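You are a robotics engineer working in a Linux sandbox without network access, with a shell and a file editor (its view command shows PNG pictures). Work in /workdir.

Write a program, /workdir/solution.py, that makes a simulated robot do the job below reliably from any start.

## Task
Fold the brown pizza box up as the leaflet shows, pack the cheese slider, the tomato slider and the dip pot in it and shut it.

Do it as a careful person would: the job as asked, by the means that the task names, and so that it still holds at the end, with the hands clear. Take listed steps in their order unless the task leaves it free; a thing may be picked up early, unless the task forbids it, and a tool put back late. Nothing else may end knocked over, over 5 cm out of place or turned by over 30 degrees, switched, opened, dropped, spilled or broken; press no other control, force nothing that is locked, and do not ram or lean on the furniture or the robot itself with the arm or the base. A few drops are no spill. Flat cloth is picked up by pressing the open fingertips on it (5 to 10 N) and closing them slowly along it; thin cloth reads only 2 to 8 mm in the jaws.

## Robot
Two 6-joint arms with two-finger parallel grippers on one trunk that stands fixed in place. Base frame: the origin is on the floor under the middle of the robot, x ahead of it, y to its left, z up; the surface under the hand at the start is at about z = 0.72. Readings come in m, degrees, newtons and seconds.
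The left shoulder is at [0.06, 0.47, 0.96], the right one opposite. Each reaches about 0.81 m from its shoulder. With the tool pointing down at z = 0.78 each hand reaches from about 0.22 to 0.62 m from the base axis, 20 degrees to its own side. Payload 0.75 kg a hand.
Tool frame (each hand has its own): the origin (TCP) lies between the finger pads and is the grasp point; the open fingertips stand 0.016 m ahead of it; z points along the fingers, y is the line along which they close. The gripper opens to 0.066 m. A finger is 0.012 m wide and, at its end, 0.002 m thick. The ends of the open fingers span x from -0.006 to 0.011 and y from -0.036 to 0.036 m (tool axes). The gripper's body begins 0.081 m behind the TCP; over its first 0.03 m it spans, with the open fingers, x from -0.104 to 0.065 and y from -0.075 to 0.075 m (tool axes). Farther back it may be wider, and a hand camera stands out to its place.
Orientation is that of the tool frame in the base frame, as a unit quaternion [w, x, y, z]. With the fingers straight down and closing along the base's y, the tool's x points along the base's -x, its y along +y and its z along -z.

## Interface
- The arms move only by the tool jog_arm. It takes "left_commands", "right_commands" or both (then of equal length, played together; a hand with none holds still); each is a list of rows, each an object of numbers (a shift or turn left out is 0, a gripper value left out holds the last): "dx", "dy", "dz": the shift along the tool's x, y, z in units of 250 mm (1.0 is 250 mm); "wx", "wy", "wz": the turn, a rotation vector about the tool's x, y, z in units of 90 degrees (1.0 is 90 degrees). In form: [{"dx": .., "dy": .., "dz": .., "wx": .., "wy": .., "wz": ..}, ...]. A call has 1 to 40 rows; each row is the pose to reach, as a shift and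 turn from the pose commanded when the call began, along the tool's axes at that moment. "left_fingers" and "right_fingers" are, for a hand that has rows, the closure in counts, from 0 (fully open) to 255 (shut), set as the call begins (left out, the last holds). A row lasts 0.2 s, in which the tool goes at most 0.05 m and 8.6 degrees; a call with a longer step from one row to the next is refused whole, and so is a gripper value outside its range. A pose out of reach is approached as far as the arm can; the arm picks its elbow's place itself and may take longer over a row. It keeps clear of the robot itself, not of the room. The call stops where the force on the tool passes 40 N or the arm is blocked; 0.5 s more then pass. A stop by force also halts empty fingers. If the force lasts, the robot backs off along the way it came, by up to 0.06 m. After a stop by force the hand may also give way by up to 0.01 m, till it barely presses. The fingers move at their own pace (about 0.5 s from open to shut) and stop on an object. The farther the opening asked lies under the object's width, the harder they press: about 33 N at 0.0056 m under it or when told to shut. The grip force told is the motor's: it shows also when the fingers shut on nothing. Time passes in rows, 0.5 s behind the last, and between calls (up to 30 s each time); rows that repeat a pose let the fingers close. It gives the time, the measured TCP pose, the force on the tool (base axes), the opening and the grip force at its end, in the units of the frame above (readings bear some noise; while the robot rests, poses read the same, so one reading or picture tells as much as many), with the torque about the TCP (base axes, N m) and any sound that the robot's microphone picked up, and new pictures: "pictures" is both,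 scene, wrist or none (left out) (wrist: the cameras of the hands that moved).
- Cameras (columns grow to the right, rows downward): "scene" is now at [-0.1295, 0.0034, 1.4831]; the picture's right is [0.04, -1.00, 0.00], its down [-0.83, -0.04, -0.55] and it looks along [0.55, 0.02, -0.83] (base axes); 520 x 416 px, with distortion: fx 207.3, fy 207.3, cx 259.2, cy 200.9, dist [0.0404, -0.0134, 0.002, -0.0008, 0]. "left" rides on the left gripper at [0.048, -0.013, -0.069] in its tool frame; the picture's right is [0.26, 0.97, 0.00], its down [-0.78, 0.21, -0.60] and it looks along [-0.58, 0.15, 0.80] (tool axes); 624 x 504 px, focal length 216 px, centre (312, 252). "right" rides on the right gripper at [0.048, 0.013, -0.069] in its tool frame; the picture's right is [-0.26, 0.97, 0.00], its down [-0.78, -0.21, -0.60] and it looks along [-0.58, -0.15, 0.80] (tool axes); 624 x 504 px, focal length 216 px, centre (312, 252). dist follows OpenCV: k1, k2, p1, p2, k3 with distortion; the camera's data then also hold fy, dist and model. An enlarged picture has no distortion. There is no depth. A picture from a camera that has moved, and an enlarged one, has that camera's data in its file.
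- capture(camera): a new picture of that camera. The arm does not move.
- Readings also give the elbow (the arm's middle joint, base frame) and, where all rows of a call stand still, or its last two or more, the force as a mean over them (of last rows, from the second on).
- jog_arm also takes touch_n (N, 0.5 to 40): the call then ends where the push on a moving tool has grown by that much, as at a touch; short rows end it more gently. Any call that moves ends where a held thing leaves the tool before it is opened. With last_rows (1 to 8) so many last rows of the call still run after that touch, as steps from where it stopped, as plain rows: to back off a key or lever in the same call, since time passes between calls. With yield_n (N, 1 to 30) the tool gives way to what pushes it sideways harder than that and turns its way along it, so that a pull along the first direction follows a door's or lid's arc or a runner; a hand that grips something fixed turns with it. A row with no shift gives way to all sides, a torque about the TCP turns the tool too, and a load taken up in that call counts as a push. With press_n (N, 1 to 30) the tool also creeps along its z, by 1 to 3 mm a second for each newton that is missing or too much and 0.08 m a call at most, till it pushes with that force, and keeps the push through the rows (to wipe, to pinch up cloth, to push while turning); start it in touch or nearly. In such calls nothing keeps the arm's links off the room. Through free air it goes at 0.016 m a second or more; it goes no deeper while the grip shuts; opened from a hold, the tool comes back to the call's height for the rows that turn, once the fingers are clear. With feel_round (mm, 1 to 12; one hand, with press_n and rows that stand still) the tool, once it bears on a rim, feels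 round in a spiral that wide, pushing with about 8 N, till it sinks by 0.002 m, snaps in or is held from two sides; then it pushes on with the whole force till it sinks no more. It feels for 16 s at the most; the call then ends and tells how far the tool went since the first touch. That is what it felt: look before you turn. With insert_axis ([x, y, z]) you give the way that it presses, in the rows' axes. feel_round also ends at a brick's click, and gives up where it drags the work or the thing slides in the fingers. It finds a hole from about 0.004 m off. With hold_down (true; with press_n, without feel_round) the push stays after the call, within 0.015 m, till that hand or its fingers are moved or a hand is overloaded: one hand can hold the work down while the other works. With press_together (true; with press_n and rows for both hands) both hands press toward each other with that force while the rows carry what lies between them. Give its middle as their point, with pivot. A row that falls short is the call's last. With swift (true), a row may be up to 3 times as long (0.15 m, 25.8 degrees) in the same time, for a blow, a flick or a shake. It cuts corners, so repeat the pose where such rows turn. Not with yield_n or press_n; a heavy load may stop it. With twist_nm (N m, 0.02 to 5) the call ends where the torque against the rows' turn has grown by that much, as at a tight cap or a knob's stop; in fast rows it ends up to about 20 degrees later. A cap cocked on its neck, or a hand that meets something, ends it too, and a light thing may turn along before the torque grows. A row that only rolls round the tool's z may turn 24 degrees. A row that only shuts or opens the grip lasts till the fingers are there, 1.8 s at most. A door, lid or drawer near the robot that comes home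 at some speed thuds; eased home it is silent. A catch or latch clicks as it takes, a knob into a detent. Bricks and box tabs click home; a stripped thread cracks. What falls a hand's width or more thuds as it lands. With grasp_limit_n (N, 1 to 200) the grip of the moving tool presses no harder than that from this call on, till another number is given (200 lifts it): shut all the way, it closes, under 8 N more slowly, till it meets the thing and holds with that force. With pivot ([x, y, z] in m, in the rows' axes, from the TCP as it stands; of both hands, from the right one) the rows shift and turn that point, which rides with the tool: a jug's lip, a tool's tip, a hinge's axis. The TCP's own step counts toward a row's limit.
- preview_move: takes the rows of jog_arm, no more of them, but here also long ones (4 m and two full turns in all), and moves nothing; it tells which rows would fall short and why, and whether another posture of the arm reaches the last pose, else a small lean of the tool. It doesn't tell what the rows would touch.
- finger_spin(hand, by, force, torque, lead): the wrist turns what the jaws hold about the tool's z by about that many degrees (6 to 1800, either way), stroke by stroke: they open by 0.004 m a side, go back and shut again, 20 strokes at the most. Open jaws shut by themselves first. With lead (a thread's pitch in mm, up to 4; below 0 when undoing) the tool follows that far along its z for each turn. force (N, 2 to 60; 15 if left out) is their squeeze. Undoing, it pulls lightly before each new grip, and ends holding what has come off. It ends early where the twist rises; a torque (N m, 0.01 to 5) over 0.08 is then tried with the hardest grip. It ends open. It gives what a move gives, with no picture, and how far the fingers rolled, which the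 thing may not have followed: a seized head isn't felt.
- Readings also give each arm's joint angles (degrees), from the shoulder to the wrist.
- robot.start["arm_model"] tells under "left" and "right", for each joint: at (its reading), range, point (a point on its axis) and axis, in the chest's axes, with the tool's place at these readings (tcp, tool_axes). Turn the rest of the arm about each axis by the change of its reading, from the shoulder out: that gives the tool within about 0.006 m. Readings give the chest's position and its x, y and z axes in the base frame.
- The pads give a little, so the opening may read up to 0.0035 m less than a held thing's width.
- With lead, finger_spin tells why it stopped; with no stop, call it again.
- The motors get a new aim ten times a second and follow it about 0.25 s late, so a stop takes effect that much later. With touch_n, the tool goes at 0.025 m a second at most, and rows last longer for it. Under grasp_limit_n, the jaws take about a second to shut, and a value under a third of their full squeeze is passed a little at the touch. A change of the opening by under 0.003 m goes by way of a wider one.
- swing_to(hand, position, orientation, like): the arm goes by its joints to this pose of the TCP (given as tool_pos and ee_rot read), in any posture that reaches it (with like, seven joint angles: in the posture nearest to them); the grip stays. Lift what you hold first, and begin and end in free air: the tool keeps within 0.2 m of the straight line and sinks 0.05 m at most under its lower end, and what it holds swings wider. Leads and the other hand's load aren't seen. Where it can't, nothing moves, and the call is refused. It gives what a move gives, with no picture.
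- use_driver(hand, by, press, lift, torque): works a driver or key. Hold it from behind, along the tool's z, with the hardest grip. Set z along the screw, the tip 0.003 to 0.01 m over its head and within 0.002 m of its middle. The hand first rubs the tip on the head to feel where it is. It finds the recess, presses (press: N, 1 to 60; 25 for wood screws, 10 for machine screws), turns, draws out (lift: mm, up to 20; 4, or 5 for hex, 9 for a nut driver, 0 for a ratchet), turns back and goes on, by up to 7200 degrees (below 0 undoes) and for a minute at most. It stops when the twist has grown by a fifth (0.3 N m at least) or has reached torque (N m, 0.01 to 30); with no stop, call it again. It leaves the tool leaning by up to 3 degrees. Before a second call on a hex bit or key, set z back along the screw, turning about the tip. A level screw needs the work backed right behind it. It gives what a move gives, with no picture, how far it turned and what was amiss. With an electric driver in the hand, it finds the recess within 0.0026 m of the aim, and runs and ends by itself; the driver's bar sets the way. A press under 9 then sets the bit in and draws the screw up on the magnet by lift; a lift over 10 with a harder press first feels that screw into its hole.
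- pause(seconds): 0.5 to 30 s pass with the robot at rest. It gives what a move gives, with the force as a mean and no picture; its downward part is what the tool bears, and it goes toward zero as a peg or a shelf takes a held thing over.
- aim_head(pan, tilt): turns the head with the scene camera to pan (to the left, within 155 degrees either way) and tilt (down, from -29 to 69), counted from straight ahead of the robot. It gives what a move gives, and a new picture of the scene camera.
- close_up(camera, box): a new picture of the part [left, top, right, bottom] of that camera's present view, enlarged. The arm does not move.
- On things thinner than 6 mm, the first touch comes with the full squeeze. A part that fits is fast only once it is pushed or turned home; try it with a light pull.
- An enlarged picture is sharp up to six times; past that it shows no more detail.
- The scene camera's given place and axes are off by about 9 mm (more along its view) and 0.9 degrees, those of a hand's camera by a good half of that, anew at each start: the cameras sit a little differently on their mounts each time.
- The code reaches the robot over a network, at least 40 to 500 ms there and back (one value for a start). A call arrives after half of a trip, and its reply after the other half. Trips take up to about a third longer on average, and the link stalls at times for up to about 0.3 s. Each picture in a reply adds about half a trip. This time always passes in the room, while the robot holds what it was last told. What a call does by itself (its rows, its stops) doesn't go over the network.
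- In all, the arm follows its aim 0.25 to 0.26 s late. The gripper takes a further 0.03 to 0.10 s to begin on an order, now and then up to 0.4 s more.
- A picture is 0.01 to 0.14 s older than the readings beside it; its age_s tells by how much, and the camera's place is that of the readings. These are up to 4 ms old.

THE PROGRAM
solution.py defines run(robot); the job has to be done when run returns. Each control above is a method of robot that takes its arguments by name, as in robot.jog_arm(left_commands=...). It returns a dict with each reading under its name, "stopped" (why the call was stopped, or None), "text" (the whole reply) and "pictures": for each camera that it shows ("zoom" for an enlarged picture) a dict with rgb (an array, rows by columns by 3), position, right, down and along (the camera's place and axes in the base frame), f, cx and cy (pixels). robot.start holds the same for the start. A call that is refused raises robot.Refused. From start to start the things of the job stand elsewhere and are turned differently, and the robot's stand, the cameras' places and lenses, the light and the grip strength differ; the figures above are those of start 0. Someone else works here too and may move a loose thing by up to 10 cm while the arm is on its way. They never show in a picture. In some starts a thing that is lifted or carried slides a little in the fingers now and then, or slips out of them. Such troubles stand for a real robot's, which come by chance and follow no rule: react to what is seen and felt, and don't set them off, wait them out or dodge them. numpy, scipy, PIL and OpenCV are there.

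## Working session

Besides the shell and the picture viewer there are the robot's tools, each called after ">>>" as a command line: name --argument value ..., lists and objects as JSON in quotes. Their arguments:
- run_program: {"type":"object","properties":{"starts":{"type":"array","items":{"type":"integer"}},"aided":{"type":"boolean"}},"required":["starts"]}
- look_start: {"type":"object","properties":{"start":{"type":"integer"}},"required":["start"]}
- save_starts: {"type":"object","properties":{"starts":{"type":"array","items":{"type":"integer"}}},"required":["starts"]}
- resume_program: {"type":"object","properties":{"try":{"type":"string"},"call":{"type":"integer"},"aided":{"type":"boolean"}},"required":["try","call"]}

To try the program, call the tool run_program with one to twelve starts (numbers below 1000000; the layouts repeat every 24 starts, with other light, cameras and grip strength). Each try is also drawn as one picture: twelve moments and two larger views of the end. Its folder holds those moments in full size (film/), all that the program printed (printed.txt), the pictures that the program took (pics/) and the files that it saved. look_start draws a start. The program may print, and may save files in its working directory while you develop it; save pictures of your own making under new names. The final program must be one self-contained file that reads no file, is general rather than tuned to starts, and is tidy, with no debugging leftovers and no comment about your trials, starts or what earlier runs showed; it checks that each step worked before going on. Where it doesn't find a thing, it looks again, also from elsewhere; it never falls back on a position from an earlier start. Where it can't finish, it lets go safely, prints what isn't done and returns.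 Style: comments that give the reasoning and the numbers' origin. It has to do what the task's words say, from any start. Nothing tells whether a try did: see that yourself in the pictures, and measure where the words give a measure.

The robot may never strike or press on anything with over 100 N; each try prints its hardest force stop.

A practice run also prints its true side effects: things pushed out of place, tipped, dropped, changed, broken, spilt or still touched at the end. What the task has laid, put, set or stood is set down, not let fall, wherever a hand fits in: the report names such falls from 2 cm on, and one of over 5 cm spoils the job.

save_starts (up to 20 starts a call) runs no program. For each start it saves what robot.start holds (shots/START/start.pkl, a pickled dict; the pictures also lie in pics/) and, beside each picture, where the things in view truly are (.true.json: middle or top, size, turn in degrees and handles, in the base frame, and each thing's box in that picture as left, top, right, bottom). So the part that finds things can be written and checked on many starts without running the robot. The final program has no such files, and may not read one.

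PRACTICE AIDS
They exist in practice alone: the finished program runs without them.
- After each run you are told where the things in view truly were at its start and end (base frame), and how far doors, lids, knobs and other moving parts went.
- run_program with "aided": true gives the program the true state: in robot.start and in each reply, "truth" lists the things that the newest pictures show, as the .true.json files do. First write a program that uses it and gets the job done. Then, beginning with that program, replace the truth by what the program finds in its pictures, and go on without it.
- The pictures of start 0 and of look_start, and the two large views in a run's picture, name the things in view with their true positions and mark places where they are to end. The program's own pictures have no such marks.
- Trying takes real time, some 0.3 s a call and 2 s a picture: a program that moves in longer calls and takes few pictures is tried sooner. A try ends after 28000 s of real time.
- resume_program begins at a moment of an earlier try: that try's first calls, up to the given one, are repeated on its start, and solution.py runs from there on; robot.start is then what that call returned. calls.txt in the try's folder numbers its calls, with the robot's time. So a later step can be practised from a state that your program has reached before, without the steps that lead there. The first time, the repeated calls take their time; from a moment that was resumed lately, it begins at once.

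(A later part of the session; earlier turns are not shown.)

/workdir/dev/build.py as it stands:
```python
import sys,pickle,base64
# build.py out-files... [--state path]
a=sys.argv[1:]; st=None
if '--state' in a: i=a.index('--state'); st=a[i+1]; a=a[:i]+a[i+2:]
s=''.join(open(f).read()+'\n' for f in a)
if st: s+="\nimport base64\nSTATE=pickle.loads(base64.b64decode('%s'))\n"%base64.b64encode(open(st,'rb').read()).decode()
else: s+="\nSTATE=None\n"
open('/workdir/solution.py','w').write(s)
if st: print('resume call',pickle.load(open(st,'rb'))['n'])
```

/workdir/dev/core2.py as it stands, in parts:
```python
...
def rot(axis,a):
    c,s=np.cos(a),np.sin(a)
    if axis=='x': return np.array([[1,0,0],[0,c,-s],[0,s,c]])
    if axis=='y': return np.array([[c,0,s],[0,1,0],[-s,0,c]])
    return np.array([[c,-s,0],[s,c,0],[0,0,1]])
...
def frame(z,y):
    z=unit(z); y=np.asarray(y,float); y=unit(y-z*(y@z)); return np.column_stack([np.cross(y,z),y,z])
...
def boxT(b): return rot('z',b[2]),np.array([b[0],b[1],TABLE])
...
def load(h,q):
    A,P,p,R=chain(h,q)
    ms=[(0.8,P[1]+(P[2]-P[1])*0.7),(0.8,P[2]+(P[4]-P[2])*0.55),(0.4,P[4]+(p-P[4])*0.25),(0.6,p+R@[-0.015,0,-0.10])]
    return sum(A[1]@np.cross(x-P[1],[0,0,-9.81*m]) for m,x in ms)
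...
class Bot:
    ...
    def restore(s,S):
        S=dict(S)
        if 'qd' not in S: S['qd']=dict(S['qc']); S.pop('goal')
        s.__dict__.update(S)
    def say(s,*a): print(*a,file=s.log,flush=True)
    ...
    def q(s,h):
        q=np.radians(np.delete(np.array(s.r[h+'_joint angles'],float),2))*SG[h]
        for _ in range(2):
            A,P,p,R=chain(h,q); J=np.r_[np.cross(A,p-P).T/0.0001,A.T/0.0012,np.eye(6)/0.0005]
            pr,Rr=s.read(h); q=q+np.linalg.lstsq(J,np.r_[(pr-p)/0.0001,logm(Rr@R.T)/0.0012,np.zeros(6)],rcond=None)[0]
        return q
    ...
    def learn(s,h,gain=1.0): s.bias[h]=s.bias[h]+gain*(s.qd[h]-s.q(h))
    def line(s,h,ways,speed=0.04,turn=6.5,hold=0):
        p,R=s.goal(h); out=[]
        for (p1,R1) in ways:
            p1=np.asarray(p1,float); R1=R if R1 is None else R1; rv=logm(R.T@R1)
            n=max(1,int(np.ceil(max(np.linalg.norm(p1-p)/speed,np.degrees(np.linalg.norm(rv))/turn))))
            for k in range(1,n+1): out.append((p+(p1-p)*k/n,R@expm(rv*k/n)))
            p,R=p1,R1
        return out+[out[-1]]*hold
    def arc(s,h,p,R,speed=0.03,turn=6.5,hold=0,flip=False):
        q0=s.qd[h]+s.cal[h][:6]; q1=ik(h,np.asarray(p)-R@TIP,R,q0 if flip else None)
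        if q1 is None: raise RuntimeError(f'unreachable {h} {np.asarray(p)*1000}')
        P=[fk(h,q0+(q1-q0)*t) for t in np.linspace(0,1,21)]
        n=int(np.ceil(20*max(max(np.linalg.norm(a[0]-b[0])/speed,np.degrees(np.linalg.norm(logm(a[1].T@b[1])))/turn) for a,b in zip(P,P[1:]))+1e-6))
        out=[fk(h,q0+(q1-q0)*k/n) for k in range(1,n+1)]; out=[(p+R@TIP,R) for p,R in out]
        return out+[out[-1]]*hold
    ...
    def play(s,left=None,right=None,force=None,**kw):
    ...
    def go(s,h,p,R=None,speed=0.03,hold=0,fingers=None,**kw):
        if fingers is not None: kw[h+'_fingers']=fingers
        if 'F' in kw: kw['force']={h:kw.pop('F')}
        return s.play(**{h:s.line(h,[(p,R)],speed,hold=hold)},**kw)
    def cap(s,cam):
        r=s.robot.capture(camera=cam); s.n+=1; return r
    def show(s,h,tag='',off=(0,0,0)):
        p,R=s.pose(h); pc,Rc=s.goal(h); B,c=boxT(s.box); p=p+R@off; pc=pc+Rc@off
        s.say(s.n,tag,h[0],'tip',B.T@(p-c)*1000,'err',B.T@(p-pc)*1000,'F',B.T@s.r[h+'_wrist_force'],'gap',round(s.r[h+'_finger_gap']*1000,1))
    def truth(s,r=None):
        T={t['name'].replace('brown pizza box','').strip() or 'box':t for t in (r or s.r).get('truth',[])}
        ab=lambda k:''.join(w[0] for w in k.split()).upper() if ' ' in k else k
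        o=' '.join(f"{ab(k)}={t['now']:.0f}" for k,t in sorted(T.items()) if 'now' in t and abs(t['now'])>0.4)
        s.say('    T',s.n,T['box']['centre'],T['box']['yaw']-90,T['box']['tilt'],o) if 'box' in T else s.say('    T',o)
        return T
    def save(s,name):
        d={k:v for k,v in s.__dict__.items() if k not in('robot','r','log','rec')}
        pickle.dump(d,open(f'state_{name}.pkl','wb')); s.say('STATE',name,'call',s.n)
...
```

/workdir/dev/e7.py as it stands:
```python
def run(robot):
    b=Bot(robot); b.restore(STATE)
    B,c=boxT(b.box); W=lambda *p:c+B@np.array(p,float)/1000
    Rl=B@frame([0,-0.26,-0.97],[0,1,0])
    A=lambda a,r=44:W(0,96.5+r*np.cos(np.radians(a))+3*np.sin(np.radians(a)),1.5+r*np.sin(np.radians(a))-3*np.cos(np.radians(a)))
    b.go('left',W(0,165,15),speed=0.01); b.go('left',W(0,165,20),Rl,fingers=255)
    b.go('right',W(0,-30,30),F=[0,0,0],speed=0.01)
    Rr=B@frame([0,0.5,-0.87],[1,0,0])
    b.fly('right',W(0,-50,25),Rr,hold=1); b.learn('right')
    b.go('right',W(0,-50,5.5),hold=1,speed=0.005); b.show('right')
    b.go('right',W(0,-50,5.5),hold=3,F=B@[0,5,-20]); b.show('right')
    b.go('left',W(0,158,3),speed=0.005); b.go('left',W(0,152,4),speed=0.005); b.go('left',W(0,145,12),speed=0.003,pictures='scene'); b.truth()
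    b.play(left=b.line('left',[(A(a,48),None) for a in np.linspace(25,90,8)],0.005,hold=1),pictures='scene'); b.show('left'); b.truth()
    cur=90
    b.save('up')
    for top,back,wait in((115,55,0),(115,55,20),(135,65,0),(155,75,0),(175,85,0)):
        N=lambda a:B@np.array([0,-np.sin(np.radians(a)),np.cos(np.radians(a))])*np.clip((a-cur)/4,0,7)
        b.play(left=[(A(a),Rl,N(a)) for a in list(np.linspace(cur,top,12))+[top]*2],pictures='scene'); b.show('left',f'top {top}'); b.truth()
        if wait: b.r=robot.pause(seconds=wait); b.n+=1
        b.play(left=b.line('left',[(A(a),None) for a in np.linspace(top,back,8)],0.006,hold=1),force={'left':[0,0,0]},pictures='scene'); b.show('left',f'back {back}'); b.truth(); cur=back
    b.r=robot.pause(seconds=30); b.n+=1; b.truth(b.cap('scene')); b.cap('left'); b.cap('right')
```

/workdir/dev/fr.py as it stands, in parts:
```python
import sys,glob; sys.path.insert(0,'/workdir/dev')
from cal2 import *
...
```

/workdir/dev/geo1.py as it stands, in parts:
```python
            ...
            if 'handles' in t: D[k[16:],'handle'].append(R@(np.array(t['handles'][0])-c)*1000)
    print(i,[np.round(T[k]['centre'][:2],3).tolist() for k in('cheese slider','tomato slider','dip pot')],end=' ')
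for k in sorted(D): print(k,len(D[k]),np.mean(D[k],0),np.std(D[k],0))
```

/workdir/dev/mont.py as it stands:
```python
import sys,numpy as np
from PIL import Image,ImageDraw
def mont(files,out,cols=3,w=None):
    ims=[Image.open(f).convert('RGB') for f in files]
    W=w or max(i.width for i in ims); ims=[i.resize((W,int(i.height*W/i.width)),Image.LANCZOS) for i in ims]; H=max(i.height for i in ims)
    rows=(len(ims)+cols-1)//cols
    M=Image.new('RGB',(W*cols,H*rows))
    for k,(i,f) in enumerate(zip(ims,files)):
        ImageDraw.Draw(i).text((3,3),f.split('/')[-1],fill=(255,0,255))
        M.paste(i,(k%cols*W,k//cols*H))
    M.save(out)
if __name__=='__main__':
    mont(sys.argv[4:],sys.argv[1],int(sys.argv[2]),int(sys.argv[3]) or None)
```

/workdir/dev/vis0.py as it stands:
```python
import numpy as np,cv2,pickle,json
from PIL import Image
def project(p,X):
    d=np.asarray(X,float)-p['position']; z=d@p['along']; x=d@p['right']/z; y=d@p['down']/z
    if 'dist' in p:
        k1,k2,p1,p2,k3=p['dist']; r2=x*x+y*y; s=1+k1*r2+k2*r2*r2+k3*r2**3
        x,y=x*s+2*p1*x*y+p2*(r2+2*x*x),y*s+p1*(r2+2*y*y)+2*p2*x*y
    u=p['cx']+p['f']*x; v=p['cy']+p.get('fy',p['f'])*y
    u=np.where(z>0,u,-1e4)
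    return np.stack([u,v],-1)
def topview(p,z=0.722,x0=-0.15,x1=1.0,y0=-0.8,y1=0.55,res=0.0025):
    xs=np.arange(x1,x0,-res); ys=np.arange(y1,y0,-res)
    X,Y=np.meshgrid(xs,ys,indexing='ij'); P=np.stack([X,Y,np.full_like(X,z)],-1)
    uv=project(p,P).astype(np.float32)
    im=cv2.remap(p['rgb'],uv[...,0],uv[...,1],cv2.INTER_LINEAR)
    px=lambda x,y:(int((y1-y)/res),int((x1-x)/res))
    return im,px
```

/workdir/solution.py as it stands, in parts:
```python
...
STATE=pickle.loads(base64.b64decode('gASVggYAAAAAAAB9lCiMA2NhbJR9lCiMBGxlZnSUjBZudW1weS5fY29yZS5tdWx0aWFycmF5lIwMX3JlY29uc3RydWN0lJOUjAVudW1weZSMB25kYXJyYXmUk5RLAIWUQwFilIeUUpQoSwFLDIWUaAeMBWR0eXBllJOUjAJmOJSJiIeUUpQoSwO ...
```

```bash
cd /workdir; cat > dev/lay.py <<'E'
import sys; sys.path.insert(0,'/workdir/dev')
from vis0 import *
import glob
L={}
tiles=[]
for s in range(24):
    T={}
    for f in glob.glob(f'shots/{s}/pics/*.true.json'):
        d=json.load(open(f)); d=d if isinstance(d,list) else d.get('things',d)
        for t in d: T.setdefault(t['name'],t)
    st=pickle.load(open(f'shots/{s}/start.pkl','rb')); p=st['pictures']['scene']
    im,px=topview(p,x0=0.1,x1=0.85,y0=-0.65,y1=0.4,res=0.0033)
    im=im.copy()
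    for x in np.arange(0.2,0.85,0.1): cv2.line(im,px(x,-0.65),px(x,0.4),(0,120,255),1)
    for y in np.arange(-0.6,0.4,0.1): cv2.line(im,px(0.1,y),px(0.85,y),(255,0,0) if abs(y)<0.01 else (0,120,255),1)
    cv2.putText(im,str(s),(5,20),0,0.7,(255,255,0),2); tiles.append(im)
    b=T['brown pizza box']; c=T['cheese slider']; lf=T.get('pizza box leaflet')
    L[s]=dict(box=(*b['centre'][:2],b['yaw']-90),cheese=c['centre'][:2],tom=T['tomato slider']['centre'][:2],pot=T['dip pot']['centre'][:2],leaf=None if lf is None else (*lf['centre'][:2],lf['yaw']))
    print(s,L[s])
pickle.dump(L,open('dev/layouts.pkl','wb'))
M=np.vstack([np.hstack(tiles[i:i+6]) for i in range(0,24,6)]); Image.fromarray(M).save('v/m.png'); print(M.shape)
E
python3 dev/lay.py | tr -d "'{}" | sed 's/cheese/ch/'
```

```text
0 box: (0.306, -0.245, 52.0), ch: [0.562, -0.011], tom: [0.51, 0.06], pot: [0.615, -0.082], leaf: (0.441, -0.536, -138.0)
1 box: (0.288, -0.219, 59.0), ch: [0.539, 0.097], tom: [0.487, 0.027], pot: [0.592, 0.168], leaf: (0.407, -0.51, -131.0)
2 box: (0.398, -0.127, 45.0), ch: [0.595, 0.161], tom: [0.54, 0.229], pot: [0.651, 0.093], leaf: None
3 box: (0.334, -0.15, 20.0), ch: [0.598, 0.176], tom: [0.513, 0.196], pot: [0.684, 0.155], leaf: None
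4 box: (0.33, -0.225, 12.0), ch: [0.595, 0.089], tom: [0.54, 0.02], pot: [0.65, 0.157], leaf: (0.494, -0.499, -140.0)
5 box: (0.385, -0.107, 43.0), ch: [0.586, 0.17], tom: [0.53, 0.238], pot: [0.642, 0.103], leaf: None
6 box: (0.314, -0.227, 41.0), ch: [0.552, 0.115], tom: [0.499, 0.044], pot: [0.604, 0.186], leaf: None
7 box: (0.337, -0.239, 51.0), ch: [0.486, 0.049], tom: [0.441, 0.125], pot: [0.531, -0.026], leaf: (0.43, -0.511, -133.0)
8 box: (0.366, -0.165, 23.0), ch: [0.638, 0.099], tom: [0.58, 0.033], pot: [0.696, 0.166], leaf: (0.517, -0.469, -139.0)
9 box: (0.315, -0.225, 43.0), ch: [0.521, 0.11], tom: [0.542, 0.195], pot: [0.501, 0.024], leaf: (0.453, -0.529, -132.0)
10 box: (0.413, -0.24, 29.0), ch: [0.517, 0.159], tom: [0.577, 0.223], pot: [0.457, 0.095], leaf: None
11 box: (0.292, -0.18, 70.0), ch: [0.552, 0.069], tom: [0.562, 0.156], pot: [0.543, -0.019], leaf: None
12 box: (0.381, -0.203, 33.0), ch: [0.552, 0.136], tom: [0.522, 0.053], pot: [0.583, 0.218], leaf: (0.482, -0.514, -132.0)
13 box: (0.405, -0.178, 37.0), ch: [0.607, 0.176], tom: [0.65, 0.253], pot: [0.564, 0.099], leaf: None
14 box: (0.328, -0.164, 50.0), ch: [0.629, 0.132], tom: [0.673, 0.208], pot: [0.584, 0.056], leaf: (0.519, -0.452, -132.0)
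15 box: (0.373, -0.154, 40.0), ch: [0.592, 0.201], tom: [0.622, 0.284], pot: [0.563, 0.118], leaf: None
16 box: (0.426, -0.197, 39.0), ch: [0.625, 0.178], tom: [0.665, 0.256], pot: [0.585, 0.1], leaf: None
17 box: (0.284, -0.236, 14.0), ch: [0.489, 0.07], tom: [0.572, 0.041], pot: [0.406, 0.098], leaf: (0.473, -0.544, -132.0)
18 box: (0.352, -0.179, 20.0), ch: [0.612, 0.164], tom: [0.696, 0.19], pot: [0.528, 0.137], leaf: (0.495, -0.443, -135.0)
19 box: (0.352, -0.226, 11.0), ch: [0.491, 0.144], tom: [0.537, 0.219], pot: [0.445, 0.069], leaf: None
20 box: (0.327, -0.247, 24.0), ch: [0.594, 0.038], tom: [0.656, 0.101], pot: [0.532, -0.024], leaf: (0.449, -0.538, -141.0)
21 box: (0.322, -0.229, 13.0), ch: [0.516, 0.122], tom: [0.497, 0.036], pot: [0.536, 0.208], leaf: None
22 box: (0.286, -0.218, 42.0), ch: [0.5, 0.097], tom: [0.588, 0.107], pot: [0.413, 0.088], leaf: (0.442, -0.527, -143.0)
23 box: (0.355, -0.229, 45.0), ch: [0.539, 0.078], tom: [0.553, -0.009], pot: [0.525, 0.165], leaf: (0.428, -0.513, -137.0)
(912, 1914, 3)
```

View /workdir/v/m.png

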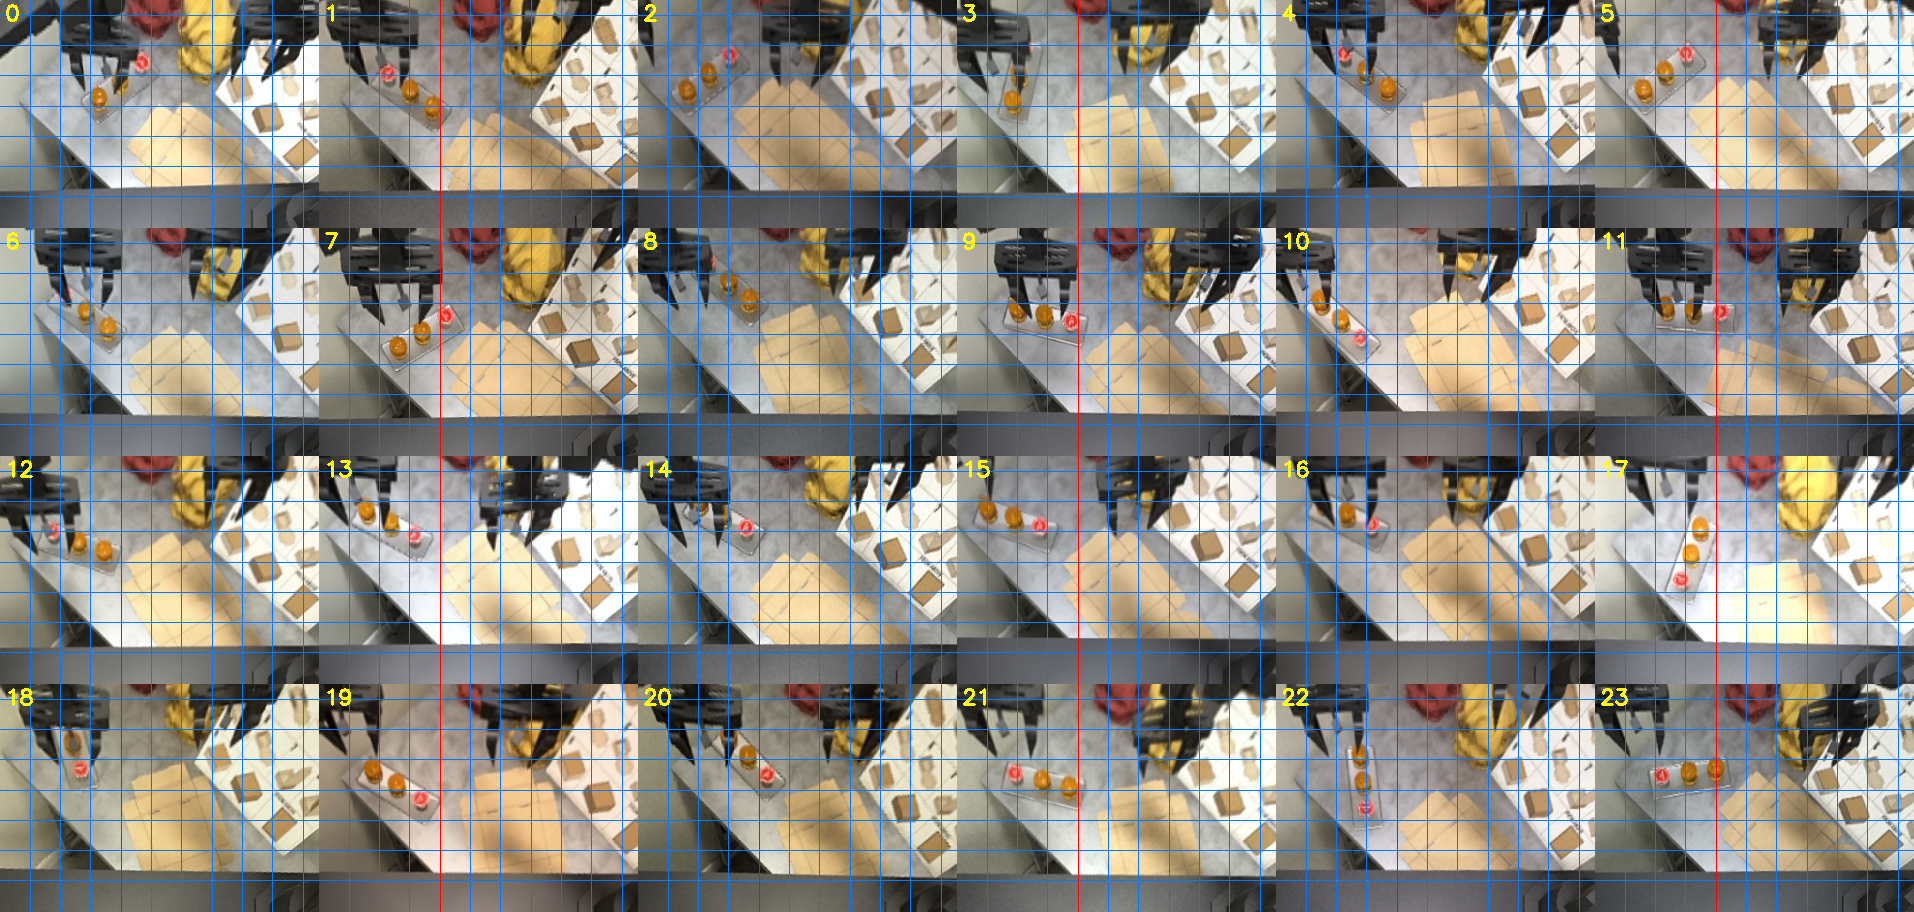

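```bash
cd /workdir; cat > dev/e8.py <<'E'
def run(robot):
    b=Bot(robot); b.restore(STATE)
    B,c=boxT(b.box); W=lambda *p:c+B@np.array(p,float)/1000
    def setup(g,u,yaw=0):
        g=np.radians(g); Rl=B@rot('z',np.radians(yaw))@frame([0,-np.sin(g),-np.cos(g)],[0,1,0]); off=np.array([0,45/2000,0])
        F=lambda v,z:W(u,v,z)-Rl@off
        return Rl,off,F
    Rl,off,F=setup(8,0)
    b.go('left',F(160,20),F=[0,0,0],speed=0.005)
    for g,yaw in((45,0),(58,0)):
        Rl,off,F=setup(g,70,yaw)
        b.play(left=b.arc('left',F(162,30),Rl,flip=True)); b.say(np.degrees(b.q('left')))
        b.go('left',F(160,10),hold=1,speed=0.01); b.learn('left'); b.show('left',f'wedge {g}',off)
        b.go('left',F(156,1),hold=1,speed=0.004); b.show('left','down',off)
        b.go('left',F(151,1),hold=1,speed=0.003); b.show('left','edge',off)
        for N,P in((6,2),(12,6)):
            b.go('left',F(150,0.5),hold=3,F=B@[0,-N,-P],pictures='scene'); b.show('left',f'push {N} {P}',off); b.truth()
        b.cap('left')
        b.go('left',F(150,0.5),hold=3,F=B@[0,-12,1],pictures='scene'); b.show('left',f'push 12 -1',off); b.truth()
        b.go('left',F(149,8),hold=1,speed=0.002,pictures='scene'); b.show('left',f'lift',off); b.truth()
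        b.go('left',F(143,3),hold=1,speed=0.002,pictures='scene'); b.show('left',f'under',off); b.truth()
        b.go('left',F(162,20),F=[0,0,0],speed=0.005,pictures='scene'); b.truth()
E
python3 dev/build.py dev/core2.py dev/e8.py --state runs/016_start5/state_push.pkl
```

```text
resume call 25
```

>>> resume_program --try "016_start5" --call 25 --aided true

```text
start 5: the program ran to its end; ended at 130 s after 23 calls; force stops 0; side effects: slider box is still touched; picture: runs/020_start5/film.png
truly, at the start (base frame, m): brown pizza box middle [0.385, -0.107, 0.721], turned 133.0 degrees; cheese slider middle [0.586, 0.17, 0.745], turned 40.0 degrees; brown pizza box inside top [0.383, -0.108, 0.723], turned 133.0 degrees; tomato slider middle [0.53, 0.238, 0.745], turned 80.0 degrees; dip pot middle [0.642, 0.103, 0.738], turned 40.0 degrees; brown pizza box left side middle [0.47, -0.197, 0.721], turned to 0.0 degrees (shut 90.0, open 0.0); brown pizza box back wall middle [0.298, -0.189, 0.721], turned to -0.0 degrees (shut 90.0, open 0.0); brown pizza box left back ear middle [0.384, -0.278, 0.721], turned to 0.0 degrees (shut 90.0, open 0.0); brown pizza box front wall middle [0.472, -0.025, 0.721], turned to -0.0 degrees (shut 90.0, open 0.0); brown pizza box right side middle [0.3, -0.017, 0.721], turned to 0.0 degrees (shut 90.0, open 0.0); brown pizza box left front ear middle [0.555, -0.117, 0.721], turned to -0.0 degrees (shut 90.0, open 0.0); brown pizza box right back ear middle [0.214, -0.097, 0.721], turned to 0.0 degrees (shut 90.0, open 0.0); brown pizza box wall top middle [0.494, -0.004, 0.721], turned to -0.0 degrees (shut 90.0, open 0.0); brown pizza box lid middle [0.215, -0.267, 0.721], turned to 0.0 degrees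 (shut 90.0, open 0.0); brown pizza box inner wall middle [0.516, 0.017, 0.721], turned to -0.0 degrees (shut 90.0, open 0.0); brown pizza box right front ear middle [0.385, 0.064, 0.721], turned to -0.0 degrees (shut 90.0, open 0.0)
truly, at the end (base frame, m): brown pizza box middle [0.389, -0.109, 0.721], turned 132.0 degrees; cheese slider middle [0.586, 0.17, 0.745], turned 40.0 degrees; brown pizza box inside top [0.387, -0.11, 0.723], turned 132.0 degrees; tomato slider middle [0.53, 0.238, 0.745], turned 80.0 degrees; dip pot middle [0.642, 0.103, 0.738], turned 40.0 degrees; brown pizza box right front ear middle [0.394, 0.062, 0.722], turned to 0.0 degrees (shut 90.0, open 0.0); brown pizza box left side middle [0.471, -0.202, 0.722], turned to 0.1 degrees (shut 90.0, open 0.0); brown pizza box right side middle [0.306, -0.016, 0.721], turned to 0.0 degrees (shut 90.0, open 0.0); brown pizza box front wall middle [0.478, -0.03, 0.722], turned to 0.2 degrees (shut 90.0, open 0.0); brown pizza box back wall middle [0.3, -0.188, 0.721], turned to 0.0 degrees (shut 90.0, open 0.0); brown pizza box left front ear middle [0.559, -0.123, 0.722], turned to 0.0 degrees (shut 90.0, open 0.0); brown pizza box left back ear middle [0.383, -0.28, 0.722], turned to 0.0 degrees (shut 90.0, open 0.0); brown pizza box wall top middle [0.501, -0.009, 0.722], turned to -0.0 degrees (shut 90.0, open 0.0); brown pizza box inner wall middle [0.523, 0.011, 0.722], turned to -0.0 degrees (shut 90.0, open 0.0); brown pizza box right back ear middle [0.218, -0.095, 0.722], turned to 0.1 degrees (shut 90.0, open 0.0); brown pizza box lid middle [0.214, -0.264, 0.722], turned to -0.0 degrees (shut 90.0, open 0.0)
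truly, parts that move: brown pizza box left side turns from 90 (shut) to 0 (open) degrees: 0 at the start, 0 to 0.1 on the way, 0.1 at the end; brown pizza box back wall turns from 90 (shut) to 0 (open) degrees: -0 at the start, -0 to -0 on the way, 0 at the end; brown pizza box left back ear turns from 90 (shut) to 0 (open) degrees: 0 at the start, 0 to 0 on the way, 0 at the end; brown pizza box front wall turns from 90 (shut) to 0 (open) degrees: -0 at the start, -0 to 0.2 on the way, 0.2 at the end; brown pizza box right side turns from 90 (shut) to 0 (open) degrees: 0 at the start, 0 to 8.2 on the way, 0 at the end; brown pizza box left front ear turns from 90 (shut) to 0 (open) degrees: -0 at the start, -0 to -0 on the way, 0 at the end; brown pizza box right back ear turns from 90 (shut) to 0 (open) degrees: 0 at the start, 0 to 0.1 on the way, 0.1 at the end; brown pizza box wall top turns from 90 (shut) to 0 (open) degrees: -0 at the start, -0 to -0 on the way, -0 at the end
```

```bash
cd /workdir; d=$(ls -d runs/*|tail -1); echo $d; cat $d/log.txt | cut -c1-220; ls $d/pics | grep png | tr '\n' ' '
```

```text
runs/020_start5
[-59.6  32.2 118.  -30.6 -16.4 -65.1]
28 wedge 45 l tip [ 74.6 155.7  12.4] err [ 4.6 -4.3  2.4] F [1.  2.4 1.4] gap 45.0
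29 down l tip [ 72.8 156.2   1.6] err [2.8 0.2 0.6] F [1.  2.2 2.7] gap 45.0
30 edge l tip [ 71.9 152.    0.9] err [ 1.9  1.  -0.1] F [0.7 5.5 6. ] gap 44.8
31 push 6 2 l tip [ 71.7 151.2   1.2] err [1.7 1.2 0.7] F [ 1.7 14.8 10.1] gap 45.4
    T 31 [0.385, -0.107, 0.721] 43.0 0 
32 push 12 6 l tip [ 71.8 150.5   1.2] err [1.8 0.5 0.7] F [ 1.2 22.2 15.1] gap 46.0
    T 32 [0.385, -0.107, 0.721] 43.0 0 
34 push 12 -1 l tip [ 72.5 149.2   1.6] err [ 2.5 -0.8  1.1] F [ 1.7 18.3  5.5] gap 46.4
    T 34 [0.386, -0.107, 0.721] 43.0 0 
35 lift l tip [ 73.4 148.8   5.3] err [ 3.4 -0.2 -2.7] F [-0.1 10.4 -6.1] gap 46.4
    T 35 [0.386, -0.108, 0.721] 43.0 0 RS=4
36 under l tip [ 76.9 144.7   2.4] err [ 6.9  1.7 -0.6] F [ 0.9 18.9  3.6] gap 46.5
    T 36 [0.388, -0.109, 0.721] 42.0 0 RS=1
    T 37 [0.389, -0.109, 0.721] 42.0 0 
[-61.4  35.8 124.5 -17.1 -37.5 -79.5]
39 wedge 58 l tip [ 67.9 159.6   9.7] err [-2.1 -0.4 -0.3] F [-0.3  2.6  2.5] gap 45.0
40 down l tip [ 71.5 155.4   1.8] err [ 1.5 -0.6  0.8] F [-0.1  1.8  3. ] gap 45.0
41 edge l tip [ 70.6 153.8   0.6] err [ 0.6  2.8 -0.4] F [ 1.4 13.8 11.4] gap 44.3
42 push 6 2 l tip [ 73.7 146.1   3.2] err [ 3.7 -3.9  2.7] F [-0.4  1.8  1.1] gap 45.0
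    T 42 [0.389, -0.109, 0.721] 42.0 0 
43 push 12 6 l tip [ 75.1 145.4   3.2] err [ 5.1 -4.6  2.7] F [-1.1  5.3  3.1] gap 45.0
    T 43 [0.388, -0.109, 0.721] 42.0 0 
45 push 12 -1 l tip [ 75.2 144.8   3.6] err [ 5.2 -5.2  3.1] F [-1.2 10.9  0.5] gap 46.0
    T 45 [0.389, -0.109, 0.721] 42.0 0 
46 lift l tip [ 75.5 144.1  10.9] err [ 5.5 -4.9  2.9] F [-0.8  4.  -7.5] gap 45.8
    T 46 [0.389, -0.109, 0.721] 42.0 0 RS=8
47 under l tip [ 76.1 127.7  19.1] err [  6.1 -15.3  16.1] F [0.4 3.1 2. ] gap 45.0
    T 47 [0.389, -0.109, 0.721] 42.0 0 
    T 48 [0.389, -0.109, 0.721] 42.0 0 
043_scene.png 050_scene.png 051_scene.png 052_left.png 053_scene.png 054_scene.png 055_scene.png 056_scene.png 062_scene.png 063_scene.png 064_left.png 065_scene.png 066_scene.png 067_scene.png 068_scene.png 
```

```bash
cd /workdir; for g in egl osmesa; do MUJOCO_GL=$g timeout 20 python3 -c "
import mujoco
m=mujoco.MjModel.from_xml_string('<mujoco><worldbody><geom size=\"1\"/></worldbody></mujoco>'); r=mujoco.Renderer(m,100,100); print('ok')" 2>&1 | tail -1; done; python3 -c "
import mujoco; print(mujoco.mj_multiRay.__doc__)"; python3 dev/mont.py v/m.png 3 620 runs/019_start5/pics/080_left.png runs/019_start5/pics/081_right.png runs/019_start5/pics/079_scene.png
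```

```text
AttributeError: 'NoneType' object has no attribute 'eglQueryString'
AttributeError: 'NoneType' object has no attribute 'glGetError'
mj_multiRay(m: mujoco._structs.MjModel, d: mujoco._structs.MjData, pnt: typing.Annotated[numpy.typing.NDArray[numpy.float64], "[3, 1]"], vec: typing.Annotated[numpy.typing.NDArray[numpy.float64], "[m, 1]"], geomgroup: typing.Annotated[numpy.typing.NDArray[numpy.uint8], "[6, 1]"] | None, flg_static: bool, bodyexclude: typing.SupportsInt | typing.SupportsIndex, geomid: typing.Annotated[numpy.typing.NDArray[numpy.int32], "[m, 1]", "flags.writeable"], dist: typing.Annotated[numpy.typing.NDArray[numpy.float64], "[m, 1]", "flags.writeable"], normal: typing.Annotated[numpy.typing.NDArray[numpy.float64], "[m, 1]", "flags.writeable"] | None, nray: typing.SupportsInt | typing.SupportsIndex, cutoff: typing.SupportsFloat | typing.SupportsIndex) -> None

Intersect multiple rays emanating from a single point, compute normals if given. Similar semantics to mj_ray, but vec, normal and dist are arrays. Geoms further than cutoff are ignored.
```

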